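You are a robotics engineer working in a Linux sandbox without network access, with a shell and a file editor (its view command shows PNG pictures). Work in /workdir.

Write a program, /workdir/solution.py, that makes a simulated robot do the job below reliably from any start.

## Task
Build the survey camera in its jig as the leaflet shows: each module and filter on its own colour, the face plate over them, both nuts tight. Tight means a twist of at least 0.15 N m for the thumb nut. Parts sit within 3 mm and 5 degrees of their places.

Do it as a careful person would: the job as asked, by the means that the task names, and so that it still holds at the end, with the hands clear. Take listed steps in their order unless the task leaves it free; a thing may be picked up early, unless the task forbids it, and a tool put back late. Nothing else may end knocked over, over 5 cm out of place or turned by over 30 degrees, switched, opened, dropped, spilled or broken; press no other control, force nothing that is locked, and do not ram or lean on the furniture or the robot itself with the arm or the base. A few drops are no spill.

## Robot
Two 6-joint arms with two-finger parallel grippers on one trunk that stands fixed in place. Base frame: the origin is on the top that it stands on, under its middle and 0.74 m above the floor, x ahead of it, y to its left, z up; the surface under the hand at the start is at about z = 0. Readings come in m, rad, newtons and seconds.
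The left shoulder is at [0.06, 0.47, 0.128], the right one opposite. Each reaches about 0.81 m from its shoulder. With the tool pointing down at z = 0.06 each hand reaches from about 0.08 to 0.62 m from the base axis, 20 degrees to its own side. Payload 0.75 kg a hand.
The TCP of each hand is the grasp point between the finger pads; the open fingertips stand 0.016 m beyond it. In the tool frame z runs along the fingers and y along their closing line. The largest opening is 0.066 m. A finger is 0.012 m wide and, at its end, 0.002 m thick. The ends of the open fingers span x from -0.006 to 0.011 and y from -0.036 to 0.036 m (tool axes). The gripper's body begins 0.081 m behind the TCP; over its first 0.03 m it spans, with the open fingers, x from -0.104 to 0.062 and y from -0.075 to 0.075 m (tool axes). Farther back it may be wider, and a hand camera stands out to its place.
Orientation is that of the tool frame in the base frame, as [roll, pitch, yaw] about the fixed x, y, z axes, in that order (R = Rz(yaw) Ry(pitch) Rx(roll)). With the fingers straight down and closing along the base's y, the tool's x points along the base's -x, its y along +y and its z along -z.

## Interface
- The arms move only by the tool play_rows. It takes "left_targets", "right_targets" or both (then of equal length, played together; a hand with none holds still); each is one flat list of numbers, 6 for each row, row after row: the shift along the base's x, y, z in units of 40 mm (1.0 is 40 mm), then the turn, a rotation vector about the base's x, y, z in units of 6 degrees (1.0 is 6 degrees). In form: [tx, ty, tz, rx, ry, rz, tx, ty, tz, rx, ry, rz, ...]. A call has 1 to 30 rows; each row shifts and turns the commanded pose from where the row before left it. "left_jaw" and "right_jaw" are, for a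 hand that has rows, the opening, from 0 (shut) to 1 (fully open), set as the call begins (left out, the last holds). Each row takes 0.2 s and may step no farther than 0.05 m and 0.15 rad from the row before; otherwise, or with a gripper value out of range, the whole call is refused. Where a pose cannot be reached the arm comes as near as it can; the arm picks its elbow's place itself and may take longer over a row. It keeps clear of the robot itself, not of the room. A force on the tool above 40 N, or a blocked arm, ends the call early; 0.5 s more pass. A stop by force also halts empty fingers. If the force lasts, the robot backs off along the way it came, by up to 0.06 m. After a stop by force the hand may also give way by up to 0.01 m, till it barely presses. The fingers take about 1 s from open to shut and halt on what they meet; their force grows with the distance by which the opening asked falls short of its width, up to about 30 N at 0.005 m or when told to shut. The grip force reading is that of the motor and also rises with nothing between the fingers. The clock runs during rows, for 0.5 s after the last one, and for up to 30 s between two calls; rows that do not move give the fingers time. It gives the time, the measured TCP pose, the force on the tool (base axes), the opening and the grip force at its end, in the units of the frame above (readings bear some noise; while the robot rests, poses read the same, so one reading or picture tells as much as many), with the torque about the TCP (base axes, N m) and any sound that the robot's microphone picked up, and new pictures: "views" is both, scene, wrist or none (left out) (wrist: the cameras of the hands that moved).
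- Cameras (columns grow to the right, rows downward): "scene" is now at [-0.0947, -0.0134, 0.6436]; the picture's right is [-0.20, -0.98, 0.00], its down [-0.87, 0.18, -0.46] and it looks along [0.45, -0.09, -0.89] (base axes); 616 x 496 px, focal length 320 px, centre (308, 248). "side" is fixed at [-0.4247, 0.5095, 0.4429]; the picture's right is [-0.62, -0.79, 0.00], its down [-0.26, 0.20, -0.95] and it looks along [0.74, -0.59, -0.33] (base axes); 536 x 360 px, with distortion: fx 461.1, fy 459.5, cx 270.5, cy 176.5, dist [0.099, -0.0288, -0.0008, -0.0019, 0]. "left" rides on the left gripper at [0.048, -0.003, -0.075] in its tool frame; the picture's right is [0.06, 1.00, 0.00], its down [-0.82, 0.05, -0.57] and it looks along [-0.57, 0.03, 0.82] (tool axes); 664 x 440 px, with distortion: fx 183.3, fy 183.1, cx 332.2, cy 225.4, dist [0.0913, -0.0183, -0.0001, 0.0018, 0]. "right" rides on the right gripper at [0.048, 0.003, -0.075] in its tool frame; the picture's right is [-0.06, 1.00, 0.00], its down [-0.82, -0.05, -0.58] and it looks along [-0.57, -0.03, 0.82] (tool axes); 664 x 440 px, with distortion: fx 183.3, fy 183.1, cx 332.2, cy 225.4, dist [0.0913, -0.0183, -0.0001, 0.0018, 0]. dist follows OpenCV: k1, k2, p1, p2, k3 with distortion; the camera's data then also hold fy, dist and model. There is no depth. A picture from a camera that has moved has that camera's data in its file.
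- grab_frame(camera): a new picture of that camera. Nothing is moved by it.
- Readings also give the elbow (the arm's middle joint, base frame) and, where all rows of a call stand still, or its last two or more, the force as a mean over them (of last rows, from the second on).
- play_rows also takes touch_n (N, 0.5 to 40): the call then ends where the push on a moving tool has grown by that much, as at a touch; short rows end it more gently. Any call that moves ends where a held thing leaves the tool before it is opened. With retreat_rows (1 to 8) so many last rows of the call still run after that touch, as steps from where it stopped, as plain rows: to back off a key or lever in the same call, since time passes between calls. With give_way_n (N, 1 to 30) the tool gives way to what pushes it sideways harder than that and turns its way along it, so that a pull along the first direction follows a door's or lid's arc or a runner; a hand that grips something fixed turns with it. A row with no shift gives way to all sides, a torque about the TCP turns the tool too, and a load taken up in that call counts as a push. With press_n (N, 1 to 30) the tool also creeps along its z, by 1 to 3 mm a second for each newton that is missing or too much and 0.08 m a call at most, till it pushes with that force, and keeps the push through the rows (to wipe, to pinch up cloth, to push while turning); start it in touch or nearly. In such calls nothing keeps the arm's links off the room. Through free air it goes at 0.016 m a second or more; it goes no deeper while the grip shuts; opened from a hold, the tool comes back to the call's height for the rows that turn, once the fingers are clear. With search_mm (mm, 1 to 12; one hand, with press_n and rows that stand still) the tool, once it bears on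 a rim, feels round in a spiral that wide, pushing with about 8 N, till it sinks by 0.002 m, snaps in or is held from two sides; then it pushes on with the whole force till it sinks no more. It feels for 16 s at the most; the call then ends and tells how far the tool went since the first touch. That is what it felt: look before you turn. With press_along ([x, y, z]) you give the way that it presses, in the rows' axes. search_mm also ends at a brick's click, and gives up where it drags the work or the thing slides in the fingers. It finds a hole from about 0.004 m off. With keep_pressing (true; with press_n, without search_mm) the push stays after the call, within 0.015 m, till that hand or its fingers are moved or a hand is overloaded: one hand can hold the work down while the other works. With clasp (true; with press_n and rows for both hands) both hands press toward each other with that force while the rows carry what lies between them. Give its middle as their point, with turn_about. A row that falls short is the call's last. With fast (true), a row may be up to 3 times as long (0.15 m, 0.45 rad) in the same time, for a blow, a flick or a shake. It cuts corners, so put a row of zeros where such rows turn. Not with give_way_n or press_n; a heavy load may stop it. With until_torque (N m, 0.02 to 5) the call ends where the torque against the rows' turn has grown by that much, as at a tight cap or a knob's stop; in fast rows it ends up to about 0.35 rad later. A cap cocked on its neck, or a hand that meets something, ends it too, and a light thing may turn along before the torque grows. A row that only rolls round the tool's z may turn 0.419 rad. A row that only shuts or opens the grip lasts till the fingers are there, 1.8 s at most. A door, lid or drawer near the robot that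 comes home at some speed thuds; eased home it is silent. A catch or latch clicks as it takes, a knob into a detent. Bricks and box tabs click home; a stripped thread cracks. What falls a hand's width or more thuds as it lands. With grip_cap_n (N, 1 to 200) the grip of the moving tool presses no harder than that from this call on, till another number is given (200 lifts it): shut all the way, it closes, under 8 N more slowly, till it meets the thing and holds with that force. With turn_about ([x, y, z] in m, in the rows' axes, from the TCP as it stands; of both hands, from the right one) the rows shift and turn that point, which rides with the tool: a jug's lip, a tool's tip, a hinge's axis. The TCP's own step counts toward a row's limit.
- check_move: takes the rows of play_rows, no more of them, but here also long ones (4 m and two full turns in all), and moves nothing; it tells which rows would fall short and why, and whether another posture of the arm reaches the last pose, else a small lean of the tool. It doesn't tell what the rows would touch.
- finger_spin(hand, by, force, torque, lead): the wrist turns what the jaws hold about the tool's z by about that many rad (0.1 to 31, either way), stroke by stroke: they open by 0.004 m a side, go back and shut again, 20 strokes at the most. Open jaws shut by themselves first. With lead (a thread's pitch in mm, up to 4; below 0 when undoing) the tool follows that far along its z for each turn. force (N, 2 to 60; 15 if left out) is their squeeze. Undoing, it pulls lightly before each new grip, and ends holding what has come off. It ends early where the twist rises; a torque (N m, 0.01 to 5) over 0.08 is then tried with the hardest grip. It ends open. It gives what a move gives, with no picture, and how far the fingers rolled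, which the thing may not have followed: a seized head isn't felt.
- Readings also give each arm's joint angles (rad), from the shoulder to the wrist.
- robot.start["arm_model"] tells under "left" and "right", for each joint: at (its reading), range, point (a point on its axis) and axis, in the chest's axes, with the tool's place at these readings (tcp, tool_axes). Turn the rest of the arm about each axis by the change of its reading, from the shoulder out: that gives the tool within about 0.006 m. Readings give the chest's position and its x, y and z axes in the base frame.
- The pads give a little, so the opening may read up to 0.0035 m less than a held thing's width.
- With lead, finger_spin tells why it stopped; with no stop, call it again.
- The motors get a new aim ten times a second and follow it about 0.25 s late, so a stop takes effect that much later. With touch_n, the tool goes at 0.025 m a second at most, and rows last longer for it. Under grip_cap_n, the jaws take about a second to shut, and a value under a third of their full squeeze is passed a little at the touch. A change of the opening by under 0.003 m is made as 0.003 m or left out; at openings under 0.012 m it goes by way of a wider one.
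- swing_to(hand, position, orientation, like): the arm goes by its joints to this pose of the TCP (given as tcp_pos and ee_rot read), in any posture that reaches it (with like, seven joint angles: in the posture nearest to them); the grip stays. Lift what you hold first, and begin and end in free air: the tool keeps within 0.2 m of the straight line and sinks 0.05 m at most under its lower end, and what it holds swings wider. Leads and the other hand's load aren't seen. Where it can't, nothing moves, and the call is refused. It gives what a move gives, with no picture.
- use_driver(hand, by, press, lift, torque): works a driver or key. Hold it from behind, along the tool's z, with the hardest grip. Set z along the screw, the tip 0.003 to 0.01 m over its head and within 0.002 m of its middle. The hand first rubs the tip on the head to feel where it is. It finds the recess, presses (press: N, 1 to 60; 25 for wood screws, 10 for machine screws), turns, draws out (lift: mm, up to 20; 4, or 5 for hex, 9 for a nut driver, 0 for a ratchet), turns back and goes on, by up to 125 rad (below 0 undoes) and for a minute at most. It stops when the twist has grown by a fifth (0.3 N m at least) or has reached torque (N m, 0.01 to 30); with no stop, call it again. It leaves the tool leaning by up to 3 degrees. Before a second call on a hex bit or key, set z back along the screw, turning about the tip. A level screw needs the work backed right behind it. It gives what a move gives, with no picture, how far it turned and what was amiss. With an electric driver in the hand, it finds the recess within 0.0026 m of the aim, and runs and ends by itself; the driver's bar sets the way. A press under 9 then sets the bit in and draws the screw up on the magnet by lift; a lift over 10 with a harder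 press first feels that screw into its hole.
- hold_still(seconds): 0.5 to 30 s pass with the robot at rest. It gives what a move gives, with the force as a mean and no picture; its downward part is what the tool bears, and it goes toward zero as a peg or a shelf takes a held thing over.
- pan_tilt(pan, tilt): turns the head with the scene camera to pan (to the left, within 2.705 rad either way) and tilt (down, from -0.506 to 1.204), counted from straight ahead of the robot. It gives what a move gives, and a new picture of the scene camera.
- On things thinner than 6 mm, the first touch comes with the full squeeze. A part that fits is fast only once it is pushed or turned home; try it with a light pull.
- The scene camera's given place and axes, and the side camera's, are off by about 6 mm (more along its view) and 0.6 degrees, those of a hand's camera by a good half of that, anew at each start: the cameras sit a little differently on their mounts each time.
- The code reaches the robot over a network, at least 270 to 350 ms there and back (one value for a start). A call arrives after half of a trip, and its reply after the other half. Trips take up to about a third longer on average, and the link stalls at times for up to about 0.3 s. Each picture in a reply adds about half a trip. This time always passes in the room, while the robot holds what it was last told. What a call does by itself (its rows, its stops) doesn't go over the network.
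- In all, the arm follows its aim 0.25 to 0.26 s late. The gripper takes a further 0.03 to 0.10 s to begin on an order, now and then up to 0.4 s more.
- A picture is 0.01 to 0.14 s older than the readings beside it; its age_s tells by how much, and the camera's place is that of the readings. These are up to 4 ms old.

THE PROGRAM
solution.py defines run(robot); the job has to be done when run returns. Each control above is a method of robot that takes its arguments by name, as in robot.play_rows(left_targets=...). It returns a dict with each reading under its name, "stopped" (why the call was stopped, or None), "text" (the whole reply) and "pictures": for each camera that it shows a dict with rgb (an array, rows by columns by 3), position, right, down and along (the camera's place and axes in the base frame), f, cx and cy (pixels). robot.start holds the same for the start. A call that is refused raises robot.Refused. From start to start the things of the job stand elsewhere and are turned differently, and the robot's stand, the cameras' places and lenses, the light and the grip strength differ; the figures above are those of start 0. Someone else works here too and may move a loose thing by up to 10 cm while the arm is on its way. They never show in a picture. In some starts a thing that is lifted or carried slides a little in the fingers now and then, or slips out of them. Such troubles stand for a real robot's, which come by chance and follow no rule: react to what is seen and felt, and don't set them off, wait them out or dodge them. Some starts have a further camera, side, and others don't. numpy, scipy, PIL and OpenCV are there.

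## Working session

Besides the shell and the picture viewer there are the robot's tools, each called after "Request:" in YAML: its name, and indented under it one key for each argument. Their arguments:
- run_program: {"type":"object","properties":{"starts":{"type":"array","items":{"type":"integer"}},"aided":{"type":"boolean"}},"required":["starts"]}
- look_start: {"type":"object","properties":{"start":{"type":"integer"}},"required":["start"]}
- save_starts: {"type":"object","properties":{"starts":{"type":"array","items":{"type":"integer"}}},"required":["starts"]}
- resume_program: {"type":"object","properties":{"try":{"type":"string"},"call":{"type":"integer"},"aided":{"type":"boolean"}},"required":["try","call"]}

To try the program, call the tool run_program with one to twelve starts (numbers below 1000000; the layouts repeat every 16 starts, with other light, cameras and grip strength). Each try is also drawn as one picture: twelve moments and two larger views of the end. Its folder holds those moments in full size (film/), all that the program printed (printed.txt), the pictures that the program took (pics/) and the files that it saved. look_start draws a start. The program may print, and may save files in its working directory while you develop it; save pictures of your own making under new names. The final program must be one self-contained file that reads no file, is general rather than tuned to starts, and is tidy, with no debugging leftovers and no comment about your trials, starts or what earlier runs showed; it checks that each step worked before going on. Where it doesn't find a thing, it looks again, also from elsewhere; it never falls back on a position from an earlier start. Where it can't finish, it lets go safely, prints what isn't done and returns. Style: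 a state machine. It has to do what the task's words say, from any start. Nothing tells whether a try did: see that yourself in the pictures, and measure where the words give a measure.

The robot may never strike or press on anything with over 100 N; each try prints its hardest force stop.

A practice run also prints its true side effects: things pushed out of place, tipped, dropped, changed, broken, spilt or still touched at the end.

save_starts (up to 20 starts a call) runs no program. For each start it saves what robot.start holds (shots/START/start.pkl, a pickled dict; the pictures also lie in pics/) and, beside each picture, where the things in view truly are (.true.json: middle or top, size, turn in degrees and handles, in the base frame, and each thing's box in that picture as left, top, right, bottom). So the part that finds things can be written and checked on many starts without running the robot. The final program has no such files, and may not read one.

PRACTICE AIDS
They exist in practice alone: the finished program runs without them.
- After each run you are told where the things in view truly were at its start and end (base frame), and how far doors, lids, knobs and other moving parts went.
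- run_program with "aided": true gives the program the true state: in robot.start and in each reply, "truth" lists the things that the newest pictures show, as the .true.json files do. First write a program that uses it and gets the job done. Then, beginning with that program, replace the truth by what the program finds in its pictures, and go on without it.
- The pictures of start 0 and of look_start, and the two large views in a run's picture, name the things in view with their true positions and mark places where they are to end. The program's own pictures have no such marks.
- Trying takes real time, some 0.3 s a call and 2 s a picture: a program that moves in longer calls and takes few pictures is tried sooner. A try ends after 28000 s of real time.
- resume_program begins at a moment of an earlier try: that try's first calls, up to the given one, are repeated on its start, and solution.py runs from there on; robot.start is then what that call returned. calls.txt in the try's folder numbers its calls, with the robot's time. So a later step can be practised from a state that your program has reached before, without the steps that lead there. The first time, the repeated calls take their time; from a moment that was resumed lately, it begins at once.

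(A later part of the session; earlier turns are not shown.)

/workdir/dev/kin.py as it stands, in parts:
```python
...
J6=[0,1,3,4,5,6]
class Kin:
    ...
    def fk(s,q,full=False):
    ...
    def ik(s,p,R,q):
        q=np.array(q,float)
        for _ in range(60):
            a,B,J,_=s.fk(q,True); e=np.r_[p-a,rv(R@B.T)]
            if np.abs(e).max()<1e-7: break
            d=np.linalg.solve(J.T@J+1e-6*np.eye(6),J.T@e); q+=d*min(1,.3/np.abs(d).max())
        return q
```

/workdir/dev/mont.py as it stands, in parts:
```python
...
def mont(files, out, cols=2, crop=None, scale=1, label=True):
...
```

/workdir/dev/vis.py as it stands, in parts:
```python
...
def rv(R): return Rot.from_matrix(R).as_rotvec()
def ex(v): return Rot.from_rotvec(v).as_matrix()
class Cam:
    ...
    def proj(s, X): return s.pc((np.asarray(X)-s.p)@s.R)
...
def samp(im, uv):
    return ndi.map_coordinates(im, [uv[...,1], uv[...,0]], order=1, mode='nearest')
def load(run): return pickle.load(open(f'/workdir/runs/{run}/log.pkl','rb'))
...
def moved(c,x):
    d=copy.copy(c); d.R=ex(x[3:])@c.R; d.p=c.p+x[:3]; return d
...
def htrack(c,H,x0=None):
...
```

```bash
cd /workdir/dev; cat > k5.py <<'EOF'
from vis import *
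from kin import *
out=pickle.load(open('k4.pkl','rb'))
def pose(r, h): return np.array(r[h+'_tcp_pos']), Rot.from_euler('xyz', r[h+'_ee_rot']).as_matrix()
for mode in ('off','off+flex','off+flex+base'):
  print(mode)
  for (s,h),V in out.items():
    st=pickle.load(open(f'/workdir/shots/{s}/start.pkl','rb')); K=Kin(st,h)
    D=[]
    for r,c,x,P,e in V:
        mp,mR=pose(r,h); q=K.ik(mp,mR,np.array(r[h+'_joint angles'])[J6])
        d=moved(c,x)
        dist=np.linalg.norm(d.p-P.mean(0))
        if dist>0.21: continue
        _,_,J,Pj=K.fk(q,True)
        D.append((q,mR.T@(c.p-mp),mR.T@c.R,d,J,P.mean(0)))
    def res(v,pr=True):
        o=[]
        for q,cp,cR,d,J,Hc in D:
            flex=v[12:18]*(-J[2]) if 'flex' in mode else 0
            p,R=K.fk(q+v[:6]+flex)
            if 'base' in mode: R=ex(v[18:21])@R; p=ex(v[18:21])@(p-K.pt[0])+K.pt[0]+v[21:24]
            P2=p+R@(cp+v[6:9]); R2=R@ex(v[9:12])@cR
            o.append(np.r_[(R2.T@(Hc-P2)-d.R.T@(Hc-d.p))/.0004,rv(R2@d.R.T)/.003])
        if not pr: return np.array(o)*([.4]*3+[.172]*3)
        return np.r_[np.ravel(o),v[:6]/.04,v[6:9]/.003,v[9:12]/.006,v[12:18]/.05,v[18:21]/.01,v[21:24]/.004]
    o=least_squares(res,np.zeros(24),x_scale=1e-2); v=o.x
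    print(s,h[0],len(D),'rms',np.round(np.sqrt((res(v,False)**2).mean(0)),2),'off',np.round(v[:6]*1000),'cam',np.round(v[6:12]*1000,1),'flex',np.round(v[12:18]*1000) if 'flex' in mode else '',np.round(v[18:]*1000) if 'base' in mode else '')
    if mode=='off' and s==0: print(np.round(res(v,False),2), D[0][1], D[1][1])
EOF
python3 k5.py; python3 - <<'EOF'
from vis import *
from mont import mont
L=[r['pictures'][h]['rgb'][:,:,::-1] for t,h,p,R,r in load('005_start0') if t=='jaw' and h=='left']
mont([(255*(i/255.)**.6).astype(np.uint8) for i in (L[0],L[2],L[3],L[4])],'/workdir/view/a.png',2)
print([r[h+'_grip_width'] for t,h,p,R,r in load('005_start0') if t=='jaw'])
EOF
```

```text
off
0 l 7 rms [0.19 0.07 0.38 0.18 0.18 0.11] off [ 17.  21. -19. -51.   7.  -9.] cam [-1.9  2.6  1.4 -1.  -4.6 -0.3] flex  
[[-0.26  0.06 -0.3   0.02 -0.13  0.06]
 [-0.1   0.12  0.1   0.12 -0.08 -0.07]
 [-0.24 -0.14  0.23 -0.22  0.02  0.12]
 [ 0.16 -0.    0.12  0.25  0.23 -0.07]
 [ 0.13 -0.02 -0.24 -0.12 -0.11  0.04]
 [ 0.08  0.01 -0.56  0.12  0.07  0.07]
 [ 0.27 -0.01  0.69 -0.28  0.36 -0.23]] [ 0.0481 -0.0021 -0.0736] [ 0.0485 -0.0029 -0.0735]
0 r 7 rms [0.12 0.04 0.19 0.05 0.07 0.03] off [-10.  -4.   2.  19.  13.  -0.] cam [ 1.3 -2.7 -1.1  2.8 -6.4  0.5] flex  
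[[ 0.01  0.07 -0.09 -0.04  0.16 -0.  ]
 [ 0.06 -0.02 -0.02  0.01 -0.03 -0.05]
 [-0.15 -0.01  0.12 -0.07 -0.02 -0.05]
 [ 0.08 -0.03 -0.02  0.04 -0.06  0.02]
 [-0.   -0.05 -0.06 -0.02  0.01  0.  ]
 [ 0.16  0.03 -0.32  0.08 -0.05  0.01]
 [-0.2   0.01  0.36  0.02 -0.02 -0.02]] [ 0.0467  0.0031 -0.074 ] [ 0.0477  0.0011 -0.0739]
4 l 7 rms [0.42 0.22 0.21 0.08 0.13 0.07] off [-24.  -4.  -3.  38.  27.  -4.] cam [ -4.5   0.2  -2.7   1.1 -11.6   0.1] flex  
4 r 7 rms [0.31 0.26 0.25 0.08 0.06 0.1 ] off [-14. -18.  10.  58.   2.  26.] cam [ 2.8 -0.8  1.5 -0.8 -5.7  0.7] flex  
7 l 7 rms [0.68 0.23 0.62 0.09 0.1  0.09] off [-26.   8.  -0.  19.  33.  67.] cam [-1.3 -2.1 -2.7 -4.3 -1.2 -1. ] flex  
7 r 7 rms [0.47 0.33 0.21 0.07 0.17 0.08] off [ 28.  -7.  10. -32. -55.   4.] cam [-1.3  1.6  2.5 -5.6 -6.3 -0. ] flex  
off+flex
0 l 7 rms [0.17 0.11 0.38 0.17 0.16 0.11] off [ 17.  16. -18. -51.   5.  -9.] cam [-2.   2.6  0.7 -0.5 -4.4 -0.3] flex [ -0.  10.   3.   4. -42.  -0.] 
0 r 7 rms [0.1  0.08 0.11 0.05 0.06 0.03] off [-10.   4.   2.  19.  13.  -0.] cam [ 1.3 -2.8 -1.1  2.8 -6.5  0.5] flex [ -0. -19.  -1.  -4.  10.  -0.] 
4 l 7 rms [0.35 0.24 0.13 0.07 0.11 0.06] off [-24.   5.   0.  38.  27.  -4.] cam [ -4.4   0.2  -2.8   0.9 -11.8   0.1] flex [ -0. -20.  -9. -35.  33.  -0.] 
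4 r 7 rms [0.28 0.21 0.14 0.06 0.06 0.09] off [-14. -36.  13.  58.   3.  26.] cam [ 2.8 -0.8  1.7 -0.8 -5.6  0.7] flex [-0. 35. -8. 28.  6. -0.] 
7 l 7 rms [0.5  0.3  0.4  0.08 0.07 0.09] off [-25.  38.  10.  17.  30.  68.] cam [-1.3 -2.  -3.8 -3.5 -1.5 -1. ] flex [ -0. -64. -30.  17. -23.  -0.] 
7 r 7 rms [0.46 0.29 0.2  0.08 0.13 0.07] off [ 28.  -8.  12. -33. -56.   5.] cam [-1.3  1.6  1.9 -6.1 -6.1 -0. ] flex [ -0.   4.  -4.  40. -30.   0.] 
off+flex+base
0 l 7 rms [0.17 0.06 0.17 0.14 0.14 0.11] off [ 13.  11.  -3. -43.   7. -13.] cam [-1.9  2.7  1.9 -0.  -4.5 -0.2] flex [  0.   7.  -5.  -3. -27.  -0.] [ -4. -11.  -1.   1.  -3.  -3.]
0 r 7 rms [0.07 0.07 0.1  0.05 0.06 0.02] off [-9.  2.  7. 19. 10.  0.] cam [ 1.4 -2.7 -0.8  2.8 -6.6  0.6] flex [  0. -18.  -3.  -0.   8.  -0.] [ 0.  0. -1.  1.  1.  1.]
4 l 7 rms [0.11 0.14 0.09 0.06 0.1  0.04] off [-15.  -3.  14.  37.  20.   3.] cam [ -4.3   0.2  -1.9   0.4 -12.   -0. ] flex [  0. -18. -14. -16.  16.  -0.] [-1.  2.  1.  4. -0.  2.]
4 r 7 rms [0.06 0.16 0.08 0.06 0.06 0.05] off [-16. -17.  -3.  55.   7.  25.] cam [ 2.7 -0.8  0.2 -0.8 -5.3  0.8] flex [ 0. 16. -6. 20.  5. -0.] [ 1.  3. -1. -3. -1. -1.]
7 l 7 rms [0.15 0.08 0.16 0.06 0.06 0.04] off [-18.   7.  24.  28.  24.  70.] cam [-1.1 -2.1 -1.6 -3.  -1.9 -1.1] flex [ -0. -25. -12.  10.  -8.  -0.] [ 6. -9.  1.  6. -2.  2.]
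7 r 7 rms [0.12 0.14 0.1  0.06 0.09 0.03] off [ 15.   1.  -7. -29. -49.  -7.] cam [-1.4  1.5  1.5 -6.8 -6.2 -0.4] flex [ 0.  3.  5.  4.  1. -0.] [-1. -3.  1. -6. -1. -1.]
[0.066, 0.0459, 0.033, 0.0158, 0.0, 0.066, 0.066, 0.0459, 0.033, 0.0158, 0.0, 0.0657]
```

View /workdir/view/a.png

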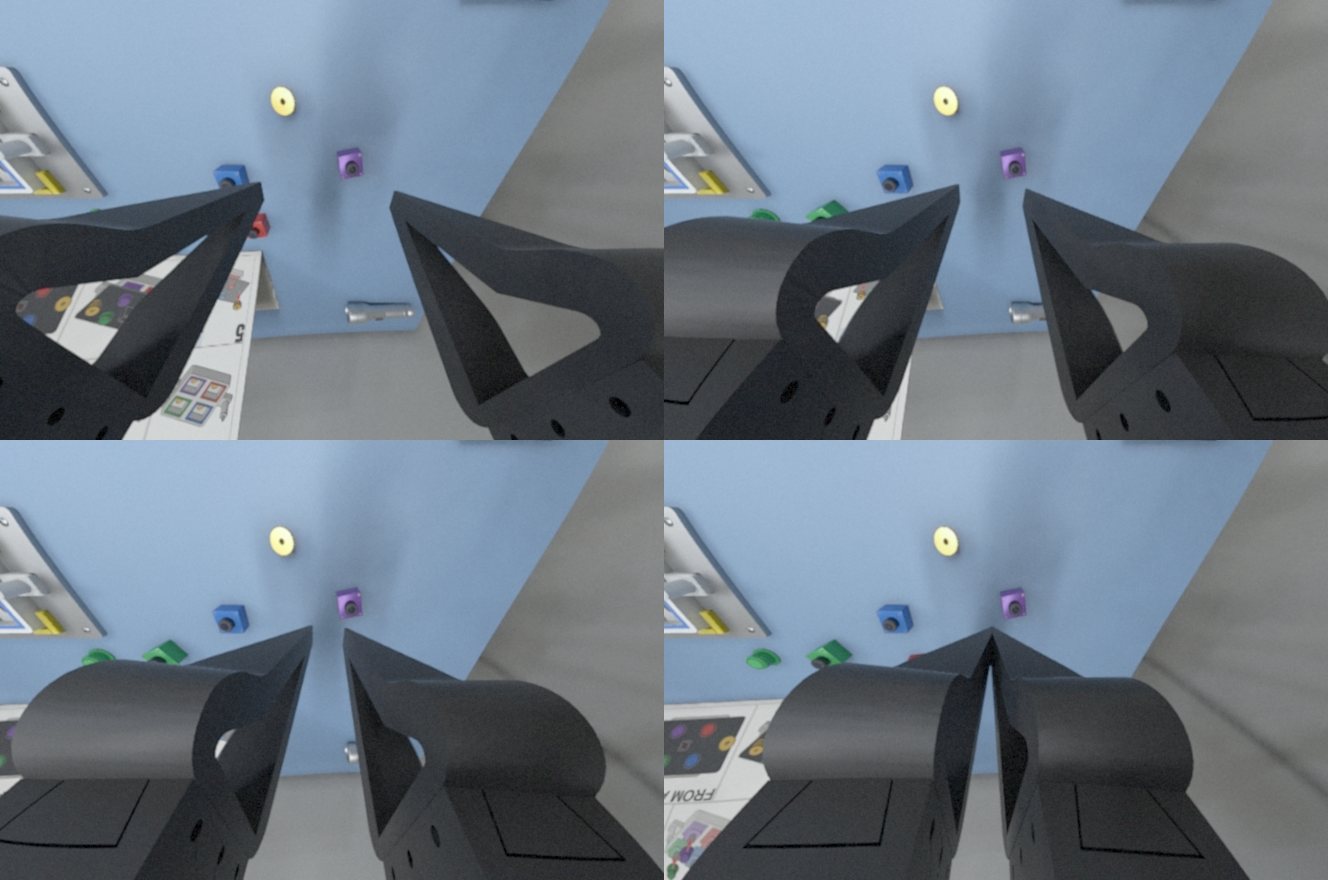

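```bash
cd /workdir/dev; cat > k6.py <<'EOF'
from vis import *
from kin import *
def pose(r, h): return np.array(r[h+'_tcp_pos']), Rot.from_euler('xyz', r[h+'_ee_rot']).as_matrix()
for run,hh in (('004_start1','left'),('005_start0','left'),('005_start4','right')):
    A=[]
    for t,h,p,R,r in load(run):
        if h==hh and h in r.get('pictures',{}):
            c=Cam(r['pictures'][h]); mp,mR=pose(r,h); A.append(np.r_[mR.T@(c.p-mp),rv(mR.T@c.R),r['pictures'][h]['age_s']])
    A=np.array(A)*1000; print(run,A.mean(0),A.std(0))
    if run=='005_start0': print(np.round(A-A.mean(0),1))
print([ (r['left_tcp_pos'],r['left_joint angles']) for t,h,p,R,r in load('005_start0') if h=='right'][:6])
st=pickle.load(open('/workdir/shots/1/start.pkl','rb')); K=Kin(st,'left')
Q=[]
for t,h,p,R,r in load('004_start1'):
    if h in r.get('pictures',{}):
        c=Cam(r['pictures'][h]); Q.append((c.p,c.R,r))
A=np.array([np.r_[pose(r,'left')[1].T@(p-pose(r,'left')[0]),rv(pose(r,'left')[1].T@R)] for p,R,r in Q]).mean(0)
for p,R,r in Q[:14]:
    tR=R@ex(A[3:]).T; tp=p-tR@A[:3]; q=np.array(r['left_joint angles'])[J6]
    print(np.round(K.ik(tp,tR,q)/(2*np.pi/4096),2),np.round(K.ik(*pose(r,'left'),q)/(2*np.pi/4096),2))
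EOF
python3 k6.py
```

```text
004_start1 [  48.3126   -2.6544  -73.946  -491.0775 -462.2196 1460.7033   29.2   ] [0.1649 0.1515 0.1483 0.7214 0.5633 0.6177 9.3502]
005_start0 [  48.1218   -2.5205  -73.6063 -489.3893 -462.1043 1460.0186   31.7778] [ 0.3158  0.3196  0.1972  0.8205  0.6097  0.5666 10.0916]
[[ -0.3   0.3   0.    0.4  -0.1  -0.   12.2]
 [ -0.    0.4   0.   -0.8   0.1   0.2   1.2]
 [  0.4  -0.4   0.1  -0.    0.   -0.1   4.2]
 [ -0.1  -0.6   0.2  -1.5  -0.6   0.8   4.2]
 [  0.6  -0.4  -0.4  -0.5   0.1  -0.1  15.2]
 [  0.1  -0.2   0.1  -0.1  -0.4  -0.6  -5.8]
 [ -0.7   0.   -0.2   0.8   1.4   0.5   6.2]
 [ -0.1   0.6  -0.3   1.7   0.3   0.1 -15.8]
 [ -0.4  -0.1   0.1   0.7  -0.6   0.7  -9.8]
 [  0.3  -0.3  -0.1  -0.9  -0.1   0.5  11.2]
 [  0.4  -0.5  -0.1  -1.5   0.2  -0.5  -1.8]
 [  0.1  -0.1   0.    0.9   1.3   0.1 -14.8]
 [  0.1   0.2  -0.1   0.2  -0.8   0.2   2.2]
 [  0.2   0.3  -0.4   0.3  -0.3  -1.2 -15.8]
 [ -0.2   0.2   0.2   0.7  -0.5  -1.3  10.2]
 [ -0.2   0.1   0.1  -0.2  -0.1   0.7  -1.8]
 [ -0.2   0.1   0.2   0.3  -0.6   0.1 -12.8]
 [ -0.2   0.1   0.3  -0.2   0.6  -0.   11.2]]
005_start4 [  47.0448    2.1221  -74.0312 -469.0219 -497.0106 1574.8706   32.7222] [ 1.0802  0.7082  0.1802  1.1543  0.9149  0.5678 10.2946]
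[([0.3001, 0.4699, 0.2469], [-0.002, -0.38, 0.0, 1.892, 0.002, 1.646, -0.002]), ([0.3001, 0.4699, 0.2468], [-0.002, -0.38, 0.0, 1.892, 0.002, 1.646, -0.002]), ([0.2991, 0.4711, 0.243], [-0.003, -0.384, 0.0, 1.908, -0.002, 1.635, -0.009]), ([0.2993, 0.4712, 0.2435], [-0.003, -0.384, 0.0, 1.906, -0.002, 1.635, -0.009]), ([0.2998, 0.4711, 0.2439], [-0.005, -0.384, 0.0, 1.904, 0.0, 1.635, -0.009]), ([0.2999, 0.4711, 0.2441], [-0.005, -0.384, 0.0, 1.902, 0.0, 1.637, -0.009])]
[ 640.43  177.4  1063.64   -4.84  803.7   638.07] [ 640.25  177.71 1063.44   -4.54  803.6   638.18]
[ 640.67  178.29 1065.8    -4.81  800.79  638.39] [ 640.42  178.23 1065.65   -4.55  800.87  638.37]
[ 637.97  178.51 1066.84   -8.69  797.45  635.89] [ 638.09  178.63 1066.93   -8.55  796.6   636.1 ]
[ 636.15  178.87 1065.02  -11.13  795.74  634.78] [ 636.19  178.76 1064.95  -11.    796.07  635.02]
[ 633.74  177.9  1057.82  -15.38  794.71  633.25] [ 633.78  178.04 1057.48  -16.2   795.31  634.17]
[ 629.4   175.08 1055.78  -16.04  791.06  629.33] [ 629.29  175.55 1054.95  -15.69  791.73  629.33]
[ 627.9   170.98 1049.11  -19.73  789.58  624.28] [ 627.99  171.04 1048.66  -19.63  790.    624.31]
[ 624.53  165.86 1044.48  -22.91  785.12  622.29] [ 625.04  165.91 1044.23  -23.41  785.64  622.62]
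[ 624.43  163.28 1044.1   -23.72  784.23  622.18] [ 624.16  163.54 1043.41  -23.55  784.63  621.57]
[ 625.39  163.09 1047.17  -21.09  785.13  622.87] [ 626.37  163.21 1047.47  -22.56  784.98  623.7 ]
[ 627.11  163.16 1049.1   -16.74  789.26  624.23] [ 627.57  162.74 1049.13  -17.7   789.59  624.83]
[ 629.77  163.06 1052.76  -14.67  790.73  626.46] [ 629.01  162.61 1053.55  -13.92  790.29  625.28]
[ 632.22  166.81 1059.03   -9.55  796.53  631.87] [ 632.14  167.25 1058.44   -9.88  796.52  632.14]
[ 634.93  171.82 1062.4    -8.08  797.59  634.29] [ 635.15  172.16 1061.95   -8.02  798.11  634.76]
```

```bash
cd /workdir/dev; cat > k7.py <<'EOF'
from vis import *
from kin import *
def pose(r, h): return np.array(r[h+'_tcp_pos']), Rot.from_euler('xyz', r[h+'_ee_rot']).as_matrix()
for t,h,p,R,r in load('005_start4'):
    if h=='right' and t=='v':
        c=Cam(r['pictures'][h]); mp,mR=pose(r,h); print(np.round(mR.T@(c.p-mp)*1000,1),np.round((c.p-mp-mR@[.048,.003,-.075])*1000,1), r[h+'_joint angles'])
st=pickle.load(open('/workdir/shots/1/start.pkl','rb')); K=Kin(st,'left'); x=None; rows=[]
for t,h,p,R,r in load('004_start1')[1:]:
    if h in r.get('pictures',{}):
        c=Cam(r['pictures'][h]); d,x,m,n=htrack(c,[.288,.12],x); mp,mR=pose(r,h)
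        Hc=np.array([.288,.12,.03]); seen=d.R.T@(Hc-d.p)
        jp,jR=K.fk(np.array(r[h+'_joint angles'])[J6])
        cR=ex([-.4910775,-.4622196,1.4607033]); cp=np.array([.0483,-.00265,-.074])
        rows.append([c.p+c.R@seen, mp+mR@(cp+cR@seen), jp+jR@(cp+cR@seen), d.p])
rows=np.array(rows)*1000
A=np.c_[np.ones(len(rows)),rows[:,3,2]]
for k,n in enumerate(('cam','tcp','joints')):
    e=rows[:,k]-A@np.linalg.lstsq(A,rows[:,k],rcond=None)[0]; print(n,e.std(0))
EOF
python3 k7.py
```

```text
[ 46.2   2.4 -74.2] [ 1.8 -0.6 -0.8] [0.901, 0.035, 0.0, 1.641, 0.0, 1.487, 0.901]
[ 46.4   2.3 -73.6] [ 1.5 -0.7 -1.4] [1.114, 0.627, 0.0, 1.054, 0.0, 1.477, 1.114]
[ 48.2   1.  -73.8] [ 2.  -0.3 -1.2] [1.114, 0.627, 0.0, 1.1, -0.003, 1.457, -0.452]
[ 49.8   2.8 -73.9] [ 1.7 -0.5 -1.2] [1.145, 0.6, 0.0, 1.159, -0.003, 1.435, -1.641]
[ 48.7   1.4 -74.4] [ 1.6 -0.4 -0.9] [1.028, 0.384, 0.0, 1.569, 0.284, 0.878, -0.698]
[ 47.    1.6 -74.2] [ 1.7 -0.3 -0.9] [1.107, 0.592, 0.0, 1.117, 0.002, 1.449, 0.321]
[ 46.6   4.  -73.9] [ 1.6 -0.7 -1.1] [1.115, 0.625, 0.0, 1.028, 0.0, 1.506, 2.157]
[ 46.3   2.4 -73.9] [ 1.7 -0.7 -1.1] [1.258, 0.522, 0.0, 1.321, 0.0, 1.342, 1.262]
[ 46.8   1.5 -74.2] [ 1.8 -0.8 -0.8] [1.26, 0.07, 0.0, 1.827, 0.002, 1.281, 0.738]
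[ 48.6   1.3 -74.2] [ 1.7 -0.6 -0.8] [0.791, 0.199, 0.0, 1.634, -0.002, 1.319, -0.782]
[ 48.1   1.1 -74.2] [ 1.7 -0.8 -0.8] [0.979, -0.073, 0.0, 1.883, 0.002, 1.361, -0.246]
[ 46.3   2.4 -74. ] [ 1.7 -0.6 -1. ] [1.084, 0.716, 0.0, 0.593, 0.0, 1.848, 1.082]
cam [0.215  0.2423 0.1575]
tcp [0.2031 0.2405 0.191 ]
joints [0.2825 0.265  0.2746]
```

```bash
cd /workdir/dev; python3 - <<'EOF'
from vis import *
from mont import mont
L=[r['pictures'][h]['rgb'][:,:,::-1] for t,h,p,R,r in load('005_start4') if t in('jaw',) and h=='left']
V=np.array([r['pictures'][h]['rgb'][:,:,::-1] for t,h,p,R,r in load('005_start4') if t in('v',) and h=='left'])
g=lambda i:(255*(i/255.)**.5).astype(np.uint8)
mont([g(V.max(0)),g(L[0]),g(L[3]),g(L[4])],'/workdir/view/a.png',2,crop=(220,160,440,280),scale=3.4)
EOF
```

```text
(no output)
```

View /workdir/view/a.png

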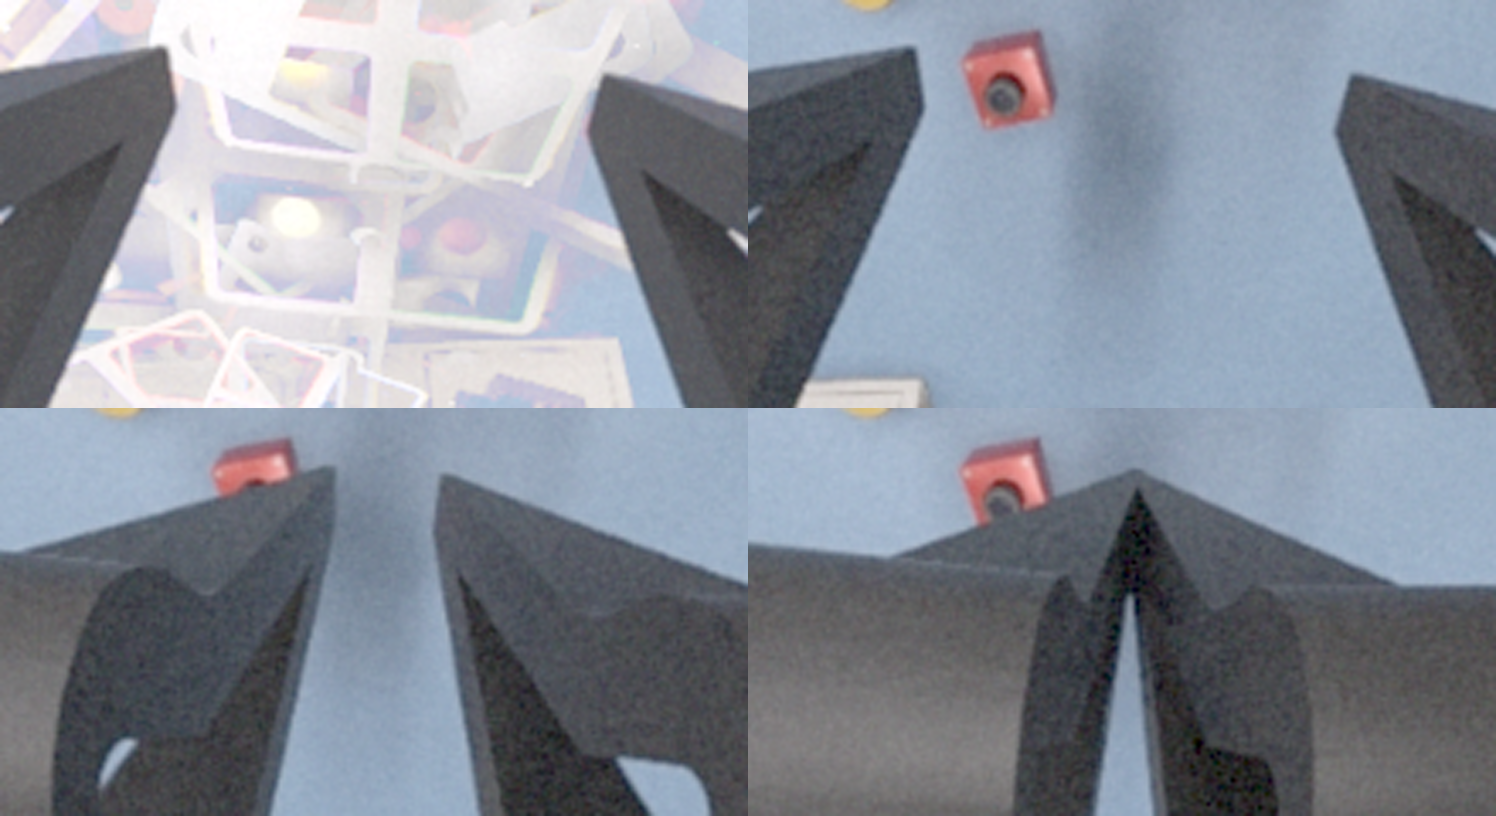

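```bash
cd /workdir/dev; cat > k8.py <<'EOF'
from vis import *
from kin import *
out=pickle.load(open('k4.pkl','rb'))
def pose(r, h): return np.array(r[h+'_tcp_pos']), Rot.from_euler('xyz', r[h+'_ee_rot']).as_matrix()
def look(along,right):
    a=np.array(along,float);a/=np.linalg.norm(a); r=np.array(right,float); r-=a*(a@r); r/=np.linalg.norm(r); return np.c_[r,np.cross(a,r),a]
def lines(g, cam, segs, rng):
    res=[]
    for a,b,sg in segs:
        t=np.linspace(0,1,14)[:,None]; P=a+(b-a)*t; u=cam.proj(P); d=u[-1]-u[0]; n=sg*np.array([d[1],-d[0]])/np.linalg.norm(d)
        s=np.arange(-rng-1,rng+1.01,.25); pr=samp(g,u[:,None]+n*s[None,:,None])
        gr=ndi.gaussian_filter1d(pr,3,order=1,axis=1)*4; i=gr[:,4:-4].argmax(1)+4;k=np.arange(len(i))
        A,B,C=gr[k,i-1],gr[k,i],gr[k,i+1]; dd=s[i]+.25*np.clip(.5*(A-C)/(A-2*B+C-1e-9),-1,1)
        res.append((u+n*dd[:,None],n,B>5))
    return res
def segs(p,w):
    xa,xb,y0,tx,ty,ix,iy=p; S=[]
    for s in(-1,1):
        A=np.array([xa,s*(w/2+y0),.016]);B=np.array([xb,s*(w/2+y0),.016])
        T=np.array([tx,s*ty,-1]); I=np.array([ix,s*iy,-1])
        S+=[(A+(B-A)*.2,A+(B-A)*.8,-s),(A+T*.003+[0,s*.001,0],A+T*.022+[0,s*.001,0],s),(B+I*.002,B+I*.025,-s)]
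    return S
DATA=[]
for (s,h),V in out.items():
    st=pickle.load(open(f'/workdir/shots/{s}/start.pkl','rb')); K=Kin(st,h); D=[]
    c0=Cam(st['pictures'][h]); mp,mR=pose(st,h); cR=mR.T@c0.R; cp=np.array([.048,.003*(1 if h=='right' else -1),-.075])
    for r,c,x,P,e in V:
        mp,mR=pose(r,h); q=K.ik(mp,mR,np.array(r[h+'_joint angles'])[J6]); d=moved(c,x)
        if np.linalg.norm(d.p-P.mean(0))>0.21: continue
        D.append((q,d,K.fk(q,True)[2],P.mean(0)))
    def res(v):
        o=[]
        for q,d,J,Hc in D:
            p,R=K.fk(q+v[:6]+v[12:18]*(-J[2])); R=ex(v[18:21])@R; p=ex(v[18:21])@(p-K.pt[0])+K.pt[0]+v[21:24]
            P2=p+R@(cp+v[6:9]); R2=R@ex(v[9:12])@cR
            o.append(np.r_[(R2.T@(Hc-P2)-d.R.T@(Hc-d.p))/.0003,rv(R2@d.R.T)/.003])
        return np.r_[np.ravel(o),v[:6]/.04,v[6:9]/.003,v[9:12]/.006,v[12:18]/.03,v[18:21]/.005,v[21:24]/.004]
    v=least_squares(res,np.zeros(24),x_scale=1e-2).x
    cams=[]
    for t,hh,p,R,r in load(f'005_start{s}'):
        if t=='jaw' and hh==h and r[h+'_grip_width']>.01:
            c=Cam(r['pictures'][h]); c.p=cp+v[6:9]; c.R=ex(v[9:12])@cR; cams.append((c,r[h+'_grip_width']))
    par=np.array([.008,-.002,0,.0,.55,-.12,.08]); x=np.zeros(6)
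    for rng in(8,6,4,3,2,2):
        E=[lines(c.rgb.astype(float).mean(2),moved(c,x),segs(par,w),rng) for c,w in cams]
        def f(v):
            o=[]
            for (c,w),e in zip(cams,E):
                for (a,b,sg),(q,n,ok) in zip(segs(v[:7],w),e):
                    o.append(((moved(c,np.r_[0,v[7:9],0,0,v[9]]).proj(a+(b-a)*np.linspace(0,1,14)[:,None])-q)@n)[ok])
            return np.r_[np.concatenate(o),(v[3]-0.1)*10]
        o=least_squares(f,np.r_[par,x[1:3],x[5]],loss='cauchy',f_scale=.5,x_scale=1e-3); par=o.x[:7]; x=np.r_[0,o.x[7:9],0,0,o.x[9]]
    print(s,h,'mount',np.round(v[6:12]*1000,1),'par',np.round(par*1000,1),'dx',np.round(x*1000,1),np.median(np.abs(o.fun)).round(2), np.round(rv(cR),3))
EOF
python3 k8.py
```

```text
0 left mount [-2.1  3.1  2.5  0.4 -5.1 -0.3] par [   8.6   -1.4    0.1  190.3  479.9 -365.3  102.9] dx [ 0.  -0.5  1.8  0.   0.  -8.7] 0.07 [-0.489 -0.461  1.461]
0 right mount [ 1.3 -2.9 -0.4  3.3 -5.7  0.6] par [   8.4   -1.9    0.2  197.2  455.3 -338.    94.3] dx [ 0.   0.3 -0.6  0.   0.   8.9] 0.09 [-0.47  -0.498  1.574]
4 left mount [ -3.7   0.2  -0.9  -0.3 -12.1  -0.1] par [   8.7   -1.4   -0.1  188.4  493.8 -356.5   99.8] dx [ 0.  -0.1 -0.4  0.   0.  -2.3] 0.08 [-0.489 -0.462  1.46 ]
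4 right mount [ 2.6 -0.8  0.3  0.1 -5.6  0.7] par [   8.7   -1.3   -0.   188.   477.8 -358.5  100.3] dx [ 0.  -0.   0.2  0.   0.   3.1] 0.07 [-0.469 -0.497  1.575]
7 left mount [-1.2 -2.  -1.2 -4.5 -3.1 -1.2] par [   8.7   -1.5   -0.1  182.5  499.  -352.8   98.8] dx [0.  0.  0.2 0.  0.  2.3] 0.07 [-0.488 -0.462  1.461]
7 right mount [-1.5  1.2  0.8 -9.  -6.5 -0.4] par [   8.6   -1.5    0.   190.9  479.9 -347.2   96.1] dx [ 0.  -0.2  1.9  0.   0.  -0.8] 0.08 [-0.467 -0.499  1.575]
```

```bash
mkdir -p /workdir/src; cd /workdir/src; cat > a_geometry.py <<'EOF'
from collections import namedtuple

import cv2
import numpy as np
from scipy import ndimage
from scipy.spatial.transform import Rotation

# ----------------------------------------------------------------------------- geometry

MM = 0.001
DEG = np.pi / 180
X, Y, Z = np.eye(3)


def turn(vector):
    """Rotation matrix of a rotation vector."""
    return cv2.Rodrigues(np.asarray(vector, float))[0]


def turn_of(matrix):
    """Rotation vector of a rotation matrix."""
    return Rotation.from_matrix(matrix).as_rotvec()


def unit(vector):
    vector = np.asarray(vector, float)
    return vector / np.maximum(np.linalg.norm(vector, axis=-1, keepdims=True), 1e-12)


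def square_up(matrix):
    u, _, vt = np.linalg.svd(np.asarray(matrix, float))
    return u @ vt


def wrap(angle, period=2 * np.pi):
    return (angle + period / 2) % period - period / 2


class Pose:
    """A rigid transform: position p and rotation matrix R."""

    def __init__(self, p=(0, 0, 0), R=np.eye(3)):
        self.p, self.R = np.array(p, float), np.array(R, float)

    @staticmethod
    def flat(x, y, z=0.0, yaw=0.0):
        return Pose((x, y, z), turn(Z * yaw))

    def __matmul__(self, other):
        if isinstance(other, Pose):
            return Pose(self.p + self.R @ other.p, self.R @ other.R)
        return np.asarray(other, float) @ self.R.T + self.p

    @property
    def inv(self):
        return Pose(-self.R.T @ self.p, self.R.T)

    @property
    def yaw(self):
        return np.arctan2(self.R[1, 0], self.R[0, 0])

    @property
    def lean(self):
        return np.arccos(np.clip(self.R[2, 2], -1, 1))

    def moved(self, shift):
        return Pose(self.p + shift, self.R)

    def nudged(self, twist):
        """Shifted and turned about its own origin, by a twist in the outer axes."""
        return Pose(self.p + twist[:3], turn(twist[3:]) @ self.R)

    def twist_to(self, other):
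        return np.r_[other.p - self.p, turn_of(other.R @ self.R.T)]

EOF
cat > b_shapes.py <<'EOF'

# ----------------------------------------------------------------------------- shapes of the parts

# An upright cylinder or box. A solid painted "hole" is cut out of the first solid of its shape.
Solid = namedtuple("Solid", "round x y hx hy z0 z1 paint")
FILM = 0.02 * MM


def disc(paint, diameter, z0, z1, x=0.0, y=0.0):
    return Solid(True, x, y, diameter / 2, diameter / 2, z0, z1, paint)


def block(paint, sx, sy, z0, z1, x=0.0, y=0.0):
    return Solid(False, x, y, sx / 2, sy / 2, z0, z1, paint)


def span_inside(solid, eye, rays):
    """Where rays from eye enter and leave a solid (enter > leave for a miss)."""
    rays = np.where(np.abs(rays) < 1e-12, 1e-12, rays)
    origin = eye - (solid.x, solid.y, 0)
    a = (np.array([-solid.hx, -solid.hy, solid.z0]) - origin) / rays
    b = (np.array([solid.hx, solid.hy, solid.z1]) - origin) / rays
    enter, leave = np.minimum(a, b).max(-1), np.maximum(a, b).min(-1)
    if solid.round:
        square = rays[..., 0] ** 2 + rays[..., 1] ** 2
        middle = -(rays[..., :2] @ origin[:2]) / square
        half = middle ** 2 - (origin[:2] @ origin[:2] - solid.hx ** 2) / square
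        root = np.sqrt(np.maximum(half, 0))
        enter = np.maximum(enter, middle - root)
        leave = np.where(half > 0, np.minimum(leave, middle + root), -np.inf)
    return enter, leave


def cast(scene, eye, rays):
    """Distance and paint of the first thing on each ray; scene is a list of (shape, pose)."""
    depth = np.full(rays.shape[:-1], np.inf)
    paint = np.full(rays.shape[:-1], "", dtype="U8")
    for shape, pose in scene:
        own_eye, own_rays = pose.inv @ eye, rays @ pose.R
        holes = [span_inside(s, own_eye, own_rays) for s in shape if s.paint == "hole"]
        for solid in shape:
            if solid.paint == "hole":
                continue
            enter, leave = span_inside(solid, own_eye, own_rays)
            for hole_in, hole_out in holes:
                enter = np.where((hole_in <= enter) & (enter < hole_out), hole_out, enter)
            hit = (enter < leave) & (enter > 0) & (enter < depth)
            depth[hit], paint[hit] = enter[hit], solid.paint
    return depth, paint


def wire(shape, eye, step):
    """Points and tangents along all lines of a shape that may show as edges from eye."""
    points, tangents = [], []

    def line(a, b):
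        a, b = np.array(a), np.array(b)
        length = np.linalg.norm(b - a)
        margin = min(1.5 * MM, length / 4) / length
        share = np.linspace(margin, 1 - margin, max(2, int(length / step)))[:, None]
        points.append(a + (b - a) * share)
        tangents.append(np.tile((b - a) / length, (len(share), 1)))

    for s in shape:
        tall = s.z1 - s.z0 > 0.5 * MM
        levels = (s.z0, s.z1) if tall else (s.z1,)
        if s.round:
            angle = np.linspace(0, 2 * np.pi, max(8, int(2 * np.pi * s.hx / step)), endpoint=False)
            ring = np.c_[np.cos(angle), np.sin(angle), 0 * angle]
            for z in levels:
                points.append(ring * s.hx + (s.x, s.y, z))
                tangents.append(np.cross(Z, ring))
            off = eye[:2] - (s.x, s.y)
            spread = np.arccos(min(1.0, s.hx / max(np.linalg.norm(off), 1e-9)))
            sides = np.arctan2(off[1], off[0]) + np.array([-spread, spread])
            posts = np.c_[s.x + s.hx * np.cos(sides), s.y + s.hx * np.sin(sides)]
        else:
            posts = np.array([(s.x + i * s.hx, s.y + j * s.hy) for i, j in ((1, 1), (-1, 1), (-1, -1), (1, -1))])
            for z in levels:
                for a, b in zip(posts, np.roll(posts, 1, 0)):
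                    line((*a, z), (*b, z))
        if s.z1 - s.z0 > 4 * MM:
            for post in posts:
                line((*post, s.z0), (*post, s.z1))
    return np.vstack(points), np.vstack(tangents)

EOF
cat > d_vision.py <<'EOF'

# ----------------------------------------------------------------------------- pictures and edge fitting

def log_colour(rgb):
    return np.log(np.asarray(rgb, np.float32) + 12)


def chroma(rgb):
    """Colour apart from brightness, as a complex number."""
    r, g, b = np.moveaxis(log_colour(rgb), -1, 0)
    return (2 * r - g - b) / 6 ** 0.5 + 1j * (g - b) / 2 ** 0.5


HUES = {"red": 0, "gold": 48, "green": 132, "blue": 212, "purple": 277}


def likeness(rgb, paint):
    """How strongly colours speak for a paint; about 0 for neutral ones."""
    if paint in HUES:
        own = chroma(rgb) * np.exp(-1j * HUES[paint] * DEG)
        return np.clip(own.real - 0.8 * np.abs(own.imag), -0.1, 1.1)
    if paint == "black":
        return np.clip(0.6 * (np.log(130) - log_colour(rgb).max(-1)), 0, 1)
    return np.zeros(np.shape(rgb)[:-1])


class View:
    """A picture, its lens, and the pose of its camera (x right, y down, z along)."""

    def __init__(self, picture, pose=None):
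        self.rgb = np.asarray(picture["rgb"], np.float32)
        self.focal = np.array([picture["f"], picture.get("fy") or picture["f"]], float)
        self.centre = np.array([picture["cx"], picture["cy"]], float) - 0.5
        self.dist = np.zeros(5) if picture.get("dist") is None else np.array(picture["dist"], float)
        axes = np.array([picture["right"], picture["down"], picture["along"]], float).T
        self.pose = pose or Pose(picture["position"], square_up(axes))

    def _bend(self, x, y):
        k1, k2, p1, p2, k3 = self.dist
        r2 = np.minimum(x * x + y * y, 4.5)
        gain = 1 + r2 * (k1 + r2 * (k2 + r2 * k3))
        bent = (x * gain + 2 * p1 * x * y + p2 * (r2 + 2 * x * x), y * gain + p1 * (r2 + 2 * y * y) + 2 * p2 * x * y)
        return np.stack(bent, -1) * self.focal + self.centre

    def pixel(self, points):
        own = self.pose.inv @ points
        depth = np.maximum(own[..., 2], 1e-4)
        return self._bend(own[..., 0] / depth, own[..., 1] / depth)

    def ray(self, pixels):
        flat = (pixels - self.centre) / self.focal
        for _ in range(10 if self.dist.any() else 0):
            flat = flat + 0.9 * (pixels - self._bend(flat[..., 0], flat[..., 1])) / self.focal
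        return unit(np.concatenate([flat, np.ones_like(flat[..., :1])], -1)) @ self.pose.R.T

    def on_level(self, pixels, z):
        rays = self.ray(np.asarray(pixels, float))
        return self.pose.p + rays * ((z - self.pose.p[2]) / np.minimum(rays[..., 2:], -1e-3))

    def shows(self, pixels, margin=0):
        height, width = self.rgb.shape[:2]
        return np.all((pixels >= margin) & (pixels <= np.array([width, height]) - 1 - margin), -1)

    def colour(self, pixels):
        return sample(self.rgb, pixels)


def sample(image, pixels):
    """Bilinear values of an image at (column, row) places."""
    height, width = image.shape[:2]
    u = np.clip(pixels[..., 0], 0, width - 1.001)
    v = np.clip(pixels[..., 1], 0, height - 1.001)
    i, j = u.astype(int), v.astype(int)
    a, b = u - i, v - j
    if image.ndim == 3:
        a, b = a[..., None], b[..., None]
    return (image[j, i] * (1 - a) + image[j, i + 1] * a) * (1 - b) + (image[j + 1, i] * (1 - a) + image[j + 1, i + 1] * a) * b


Edges = namedtuple("Edges", "points normals behind ahead")


def visible_edges(view, shape, pose, others=(), step=1.5 * MM, room=1.5):
    """The places where a shape shows a clean change of paint, with the paints on both sides."""
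    eye = view.pose.p
    points, tangents = wire(shape, pose.inv @ eye, step)
    pixels = view.pixel(pose @ points)
    along = unit(view.pixel(pose @ (points + tangents * 1e-5)) - pixels)
    normals = np.c_[along[:, 1], -along[:, 0]]
    probes = pixels[:, None] + normals[:, None] * np.array([-room, -0.1, 0.1, room])[:, None]
    depth, paint = cast([(shape, pose), *others], eye, view.ray(probes))
    own_depth = np.linalg.norm(pose @ points - eye, axis=1)
    good = (paint[:, 0] == paint[:, 1]) & (paint[:, 1] != paint[:, 2]) & (paint[:, 2] == paint[:, 3])
    good &= (np.abs(depth[:, 1:3].min(1) - own_depth) < 1.5 * MM) & view.shows(pixels, 4)
    good &= (paint != "skip").all(1)
    return Edges(points[good], normals[good], paint[good, 1], paint[good, 2])


def contrast(edges, colours):
    """For colours sampled across each edge: high on its near side, low on its far side."""
    value = np.zeros(colours.shape[:-1])
    for paint in set(edges.behind) | set(edges.ahead):
        for side, sign in ((edges.behind, 1), (edges.ahead, -1)):
            rows = side == paint
            value[rows] += sign * likeness(colours[rows], paint)
    return value


def find_edges(view, edges, pose, reach):
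    """The nearest fitting edge across each expected one: its pixel, and whether there is one."""
    fine, gap = 0.25, 6
    offsets = np.arange(-reach - 2.5, reach + 2.51, fine)
    start = view.pixel(pose @ edges.points)
    colours = view.colour(start[:, None] + edges.normals[:, None] * offsets[:, None])
    value = contrast(edges, colours)
    drop = np.zeros_like(value)
    drop[:, gap:-gap] = value[:, :-2 * gap] - value[:, 2 * gap:]
    slope = np.linalg.norm(ndimage.gaussian_filter1d(colours, 2.5, axis=1, order=1, mode="nearest"), axis=2)
    peak = (slope >= np.roll(slope, 1, 1)) & (slope > np.roll(slope, -1, 1)) & (np.abs(offsets) <= reach)
    merit = np.where(peak & (drop > 0.07), np.minimum(drop, 0.5) * np.sqrt(slope), 0)
    merit *= np.exp(-0.5 * (offsets / reach) ** 2)
    best, rows = np.clip(merit.argmax(1), 1, len(offsets) - 2), np.arange(len(start))
    a, b, c = slope[rows, best - 1], slope[rows, best], slope[rows, best + 1]
    offset = offsets[best] + fine * np.clip(0.5 * (a - c) / np.minimum(a - 2 * b + c, -1e-9), -1, 1)
    return start + edges.normals * offset[:, None], merit[rows, best] > 0


Fit = namedtuple("Fit", "pose share count information")


def fit(view, shape, pose, spread, others=(), prior=None, reaches=(4, 2.5, 1.5, 1.5), step=1.5 * MM):
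    """Moves a shape onto its edges in a picture. spread says how far it may be from prior."""
    prior = prior or pose
    spread = np.asarray(spread, float)
    firmness = np.diag(spread ** -2.0) if spread.ndim == 1 else np.linalg.inv(spread)
    share, count, information = 0.0, 0, np.zeros((6, 6))
    for reach in reaches:
        edges = visible_edges(view, shape, pose, others, step)
        if len(edges.points) < 6:
            return Fit(pose, 0.0, 0, np.zeros((6, 6)))
        seen, found = find_edges(view, edges, pose, reach)
        noise = 0.15 * max(1.0, found.sum() / 25) ** 0.5

        def miss(candidate):
            return np.sum((view.pixel(candidate @ edges.points) - seen) * edges.normals, 1)

        error = miss(pose)
        slopes = np.stack([(miss(pose.nudged(d * 1e-5)) - error) / 1e-5 for d in np.eye(6)], 1)
        change = np.zeros(6)
        for scale in np.linspace(reach / 2, max(reach / 5, 0.3), 5):
            weight = found / (1 + ((error + slopes @ change) / scale) ** 2) ** 1.5 / noise ** 2
            information = slopes.T @ (slopes * weight[:, None])
            pull = firmness @ pose.twist_to(prior) - slopes.T @ (weight * error)
            change = np.linalg.solve(information + firmness, pull)
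        pose = pose.nudged(change)
        count = int(np.sum(found & (np.abs(miss(pose)) < 0.7)))
        share = count / len(found)
    return Fit(pose, share, count, information)

EOF
cd /workdir/dev; cat > lib.py <<'EOF'
import glob, pickle, sys, os
for f in sorted(glob.glob('/workdir/src/[a-z]_*.py')): exec(compile(open(f).read(), f, 'exec'))
np.set_printoptions(precision=4, suppress=True, linewidth=200)
from mont import mont
def load(run): return pickle.load(open(f'/workdir/runs/{run}/log.pkl','rb'))
def overlay(view, items, others=(), half=None, size=500, centre=None):
    px=[];ok=[]
    for shape,pose in items:
        e=visible_edges(view,shape,pose,others)
        if len(e.points)==0: continue
        s,f=find_edges(view,e,pose,1.5); p=view.pixel(pose@e.points); px.append(p); ok.append(f&(np.linalg.norm(s-p,axis=1)<.7))
    px=np.vstack(px) if px else np.array([[330,200.]]);ok=np.concatenate(ok) if ok else [False]
    c=(px.min(0)+px.max(0))/2 if centre is None else np.array(centre); half=half or (px.max(0)-px.min(0)).max()/2+10; s=size/(2*half)
    M=np.array([[s,0,size/2-s*c[0]],[0,s,size/2-s*c[1]]])
    im=cv2.warpAffine((255*(view.rgb[:,:,::-1]/255)**.75).astype(np.uint8),M,(size,size),flags=cv2.INTER_CUBIC)
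    for p,o in zip(px,ok): cv2.circle(im,tuple(np.round(M@[*p,1]).astype(int).tolist()),1,(0,255,255) if o else (0,0,255),-1)
    return im
EOF
cat > d1.py <<'EOF'
from lib import *
from scipy.optimize import least_squares
L={t:r['pictures'][h] for t,h,p,R,r in load('003_start1') if r.get('pictures')}
def module(d): 
    w,h,b,top,s,sd=d
    return [block('blue',w,w,0,h),disc('black',b,h,top)]+[disc('grey',sd,h,h+FILM,i*s,j*s) for i in(-1,1) for j in(-1,1)]
def filt(c):
    return lambda d:[disc(c,d[0],0,d[1]),disc(c,d[2],d[1],d[3]),disc(c,d[4],d[3],d[5])]
def nut(d): return [disc('gold',d[0],d[1],d[2]),disc('gold',d[3],0,d[1]),disc('black',d[4],d[2],d[2]+FILM)]
def plate(d): return [block('black',d[0],d[1],0,d[2])]+[disc('hole',d[3],-FILM,d[2]+FILM,i*d[4],j*d[4]) for i in(-1,1) for j in(-1,1)]+[disc('hole',d[5],-FILM,d[2]+FILM,i*d[6],0) for i in(-1,1)]+[block('black',d[7],d[7],d[2],d[8]),disc('red',d[9],d[8],d[8]+FILM)]
def solve(name,mk,d0,sd,obs,tilt=.01):
    d0=np.array(d0)*MM; sd=np.array(sd)*MM; d=d0.copy(); poses=[];V=[]
    for t,p in obs:
        v=View(L[t]); best=None
        v.pose=v.pose.nudged(np.r_[0,0,.004,np.radians([1.2,.55,2.17])]) if t[0] in 'HMNs' else v.pose
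        for dx in np.arange(-12,13,4)*MM:
            for dy in np.arange(-12,13,4)*MM:
                f=fit(v,mk(d),p.moved([dx,dy,0]),[.01,.01,.004,tilt,tilt,.1],reaches=(4,2.5,1.5),step=2*MM)
                if best is None or f.count>best.count: best=f
        poses.append(best.pose); V.append(v)
    for it in range(8):
        E=[]
        for v,p in zip(V,poses):
            eye=p.inv@v.pose.p; pts,_=wire(mk(d),eye,MM); e=visible_edges(v,mk(d),p,step=MM); s,f=find_edges(v,e,p,2 if it<4 else 1.5)
            idx=[np.argmin(np.linalg.norm(pts-q,axis=1)) for q in e.points]; G=[]
            for k in range(len(d)):
                for eps in(1e-8,-1e-8):
                    dd=d.copy(); dd[k]+=eps; w=wire(mk(dd),eye,MM)[0]
                    if len(w)==len(pts) and np.abs(w-pts).max()<1e-6: G.append((w-pts)[idx]/eps); break
                else: G.append(0*pts[idx])
            E.append((e,s,f,np.array(G)))
        def res(x):
            o=[(d+x[:len(d)]-d0)/sd*.3]
            for j,(v,p,(e,s,f,G)) in enumerate(zip(V,poses,E)):
                tw=x[len(d)+6*j:len(d)+6*j+6]; q=p.nudged(tw)
                o.append(np.sum((v.pixel(q@(e.points+np.tensordot(x[:len(d)],G,1)))-s)*e.normals,1)[f]); o.append(q.R[:2,2]/tilt*.3); o.append(tw[5:]*10)
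            return np.concatenate(o)
        o=least_squares(res,np.zeros(len(d)+6*len(V)),loss='soft_l1',f_scale=.3,x_scale=1e-3)
        poses=[p.nudged(o.x[len(d)+6*j:len(d)+6*j+6]) for j,p in enumerate(poses)]; d=d+o.x[:len(d)]+1e-7
    print(name,np.round(d*1000,2),'res',np.median(np.abs(o.fun)).round(2),[np.round(p.p*1000,1) for p in poses])
    return [overlay(v,[(mk(d),p)],size=330) for v,p in zip(V,poses)]
ims=[]
m=Pose.flat(.282,.289,0,-112*DEG)
ims+=solve('module',module,[30,26,16,39,12,3],[.01,3,3,1,2,1],[(t,m) for t in('M.04','M.1','H.085','N.035')])
f=Pose.flat(.28,-.009); ims+=solve('filter',filt('purple'),[29,2,22,16.5,19,18.5],[.01,1,3,2,2,1],[(t,f) for t in('H.085','H.13')])
f=Pose.flat(.182,-.06); ims+=solve('filter',filt('blue'),[29,2,22,16.5,19,18.5],[.01,1,3,2,2,1],[(t,f) for t in('F.1','F.035')],.05)
n=Pose.flat(.33,.357); ims+=solve('nut',nut,[24,11,22,13,5],[.01,3,.3,3,2],[(t,n) for t in('N.035','N.1','H.085','M.1')])
p=Pose.flat(.186,-.289,0,-124*DEG); ims+=solve('plate',plate,[156,92,3,25,25,7,68,14,25,9],[.01,1,2,3,1,2,1,3,1,2],[(t,p) for t in('P.12','P.05','P.05b')],.05)
mont(ims,'/workdir/view/a.png',4)
EOF
time python3 d1.py
```

```text
module [30.   27.95 16.31 38.82 12.33  2.89] res 0.2 [array([282.2, 290.2,  -5. ]), array([282.5, 290.7,  -5.5]), array([280.2, 295.9,  -5.6]), array([281.9, 288.8,  -7. ])]
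filter [29.    1.82 21.84 15.28 19.   18.5 ] res 0.1 [array([277.7,  -7.4,   1.3]), array([277.2,  -8. ,   1.5])]
filter [29.    3.35 23.58 15.24 19.   18.5 ] res 0.19 [array([165.2, -59.6,  -5.8]), array([170.7, -60.6,  -0.5])]
nut [24.    9.97 21.64 14.    5.5 ] res 0.11 [array([329.3, 359.4,  -3.4]), array([330.7, 360.8,  -4.6]), array([328.2, 361.1,  -2.3]), array([332.5, 361.3,  -7.2])]
plate [156.    91.94   2.62  23.52  24.89   5.5   67.75  14.    24.79  10.85] res 0.09 [array([ 167.3, -283.1,    0.6]), array([ 172. , -286.2,   -0.1]), array([ 180.1, -289.2,    0.5])]
real	0m15.268s
user	0m17.789s
sys	0m0.136s
```

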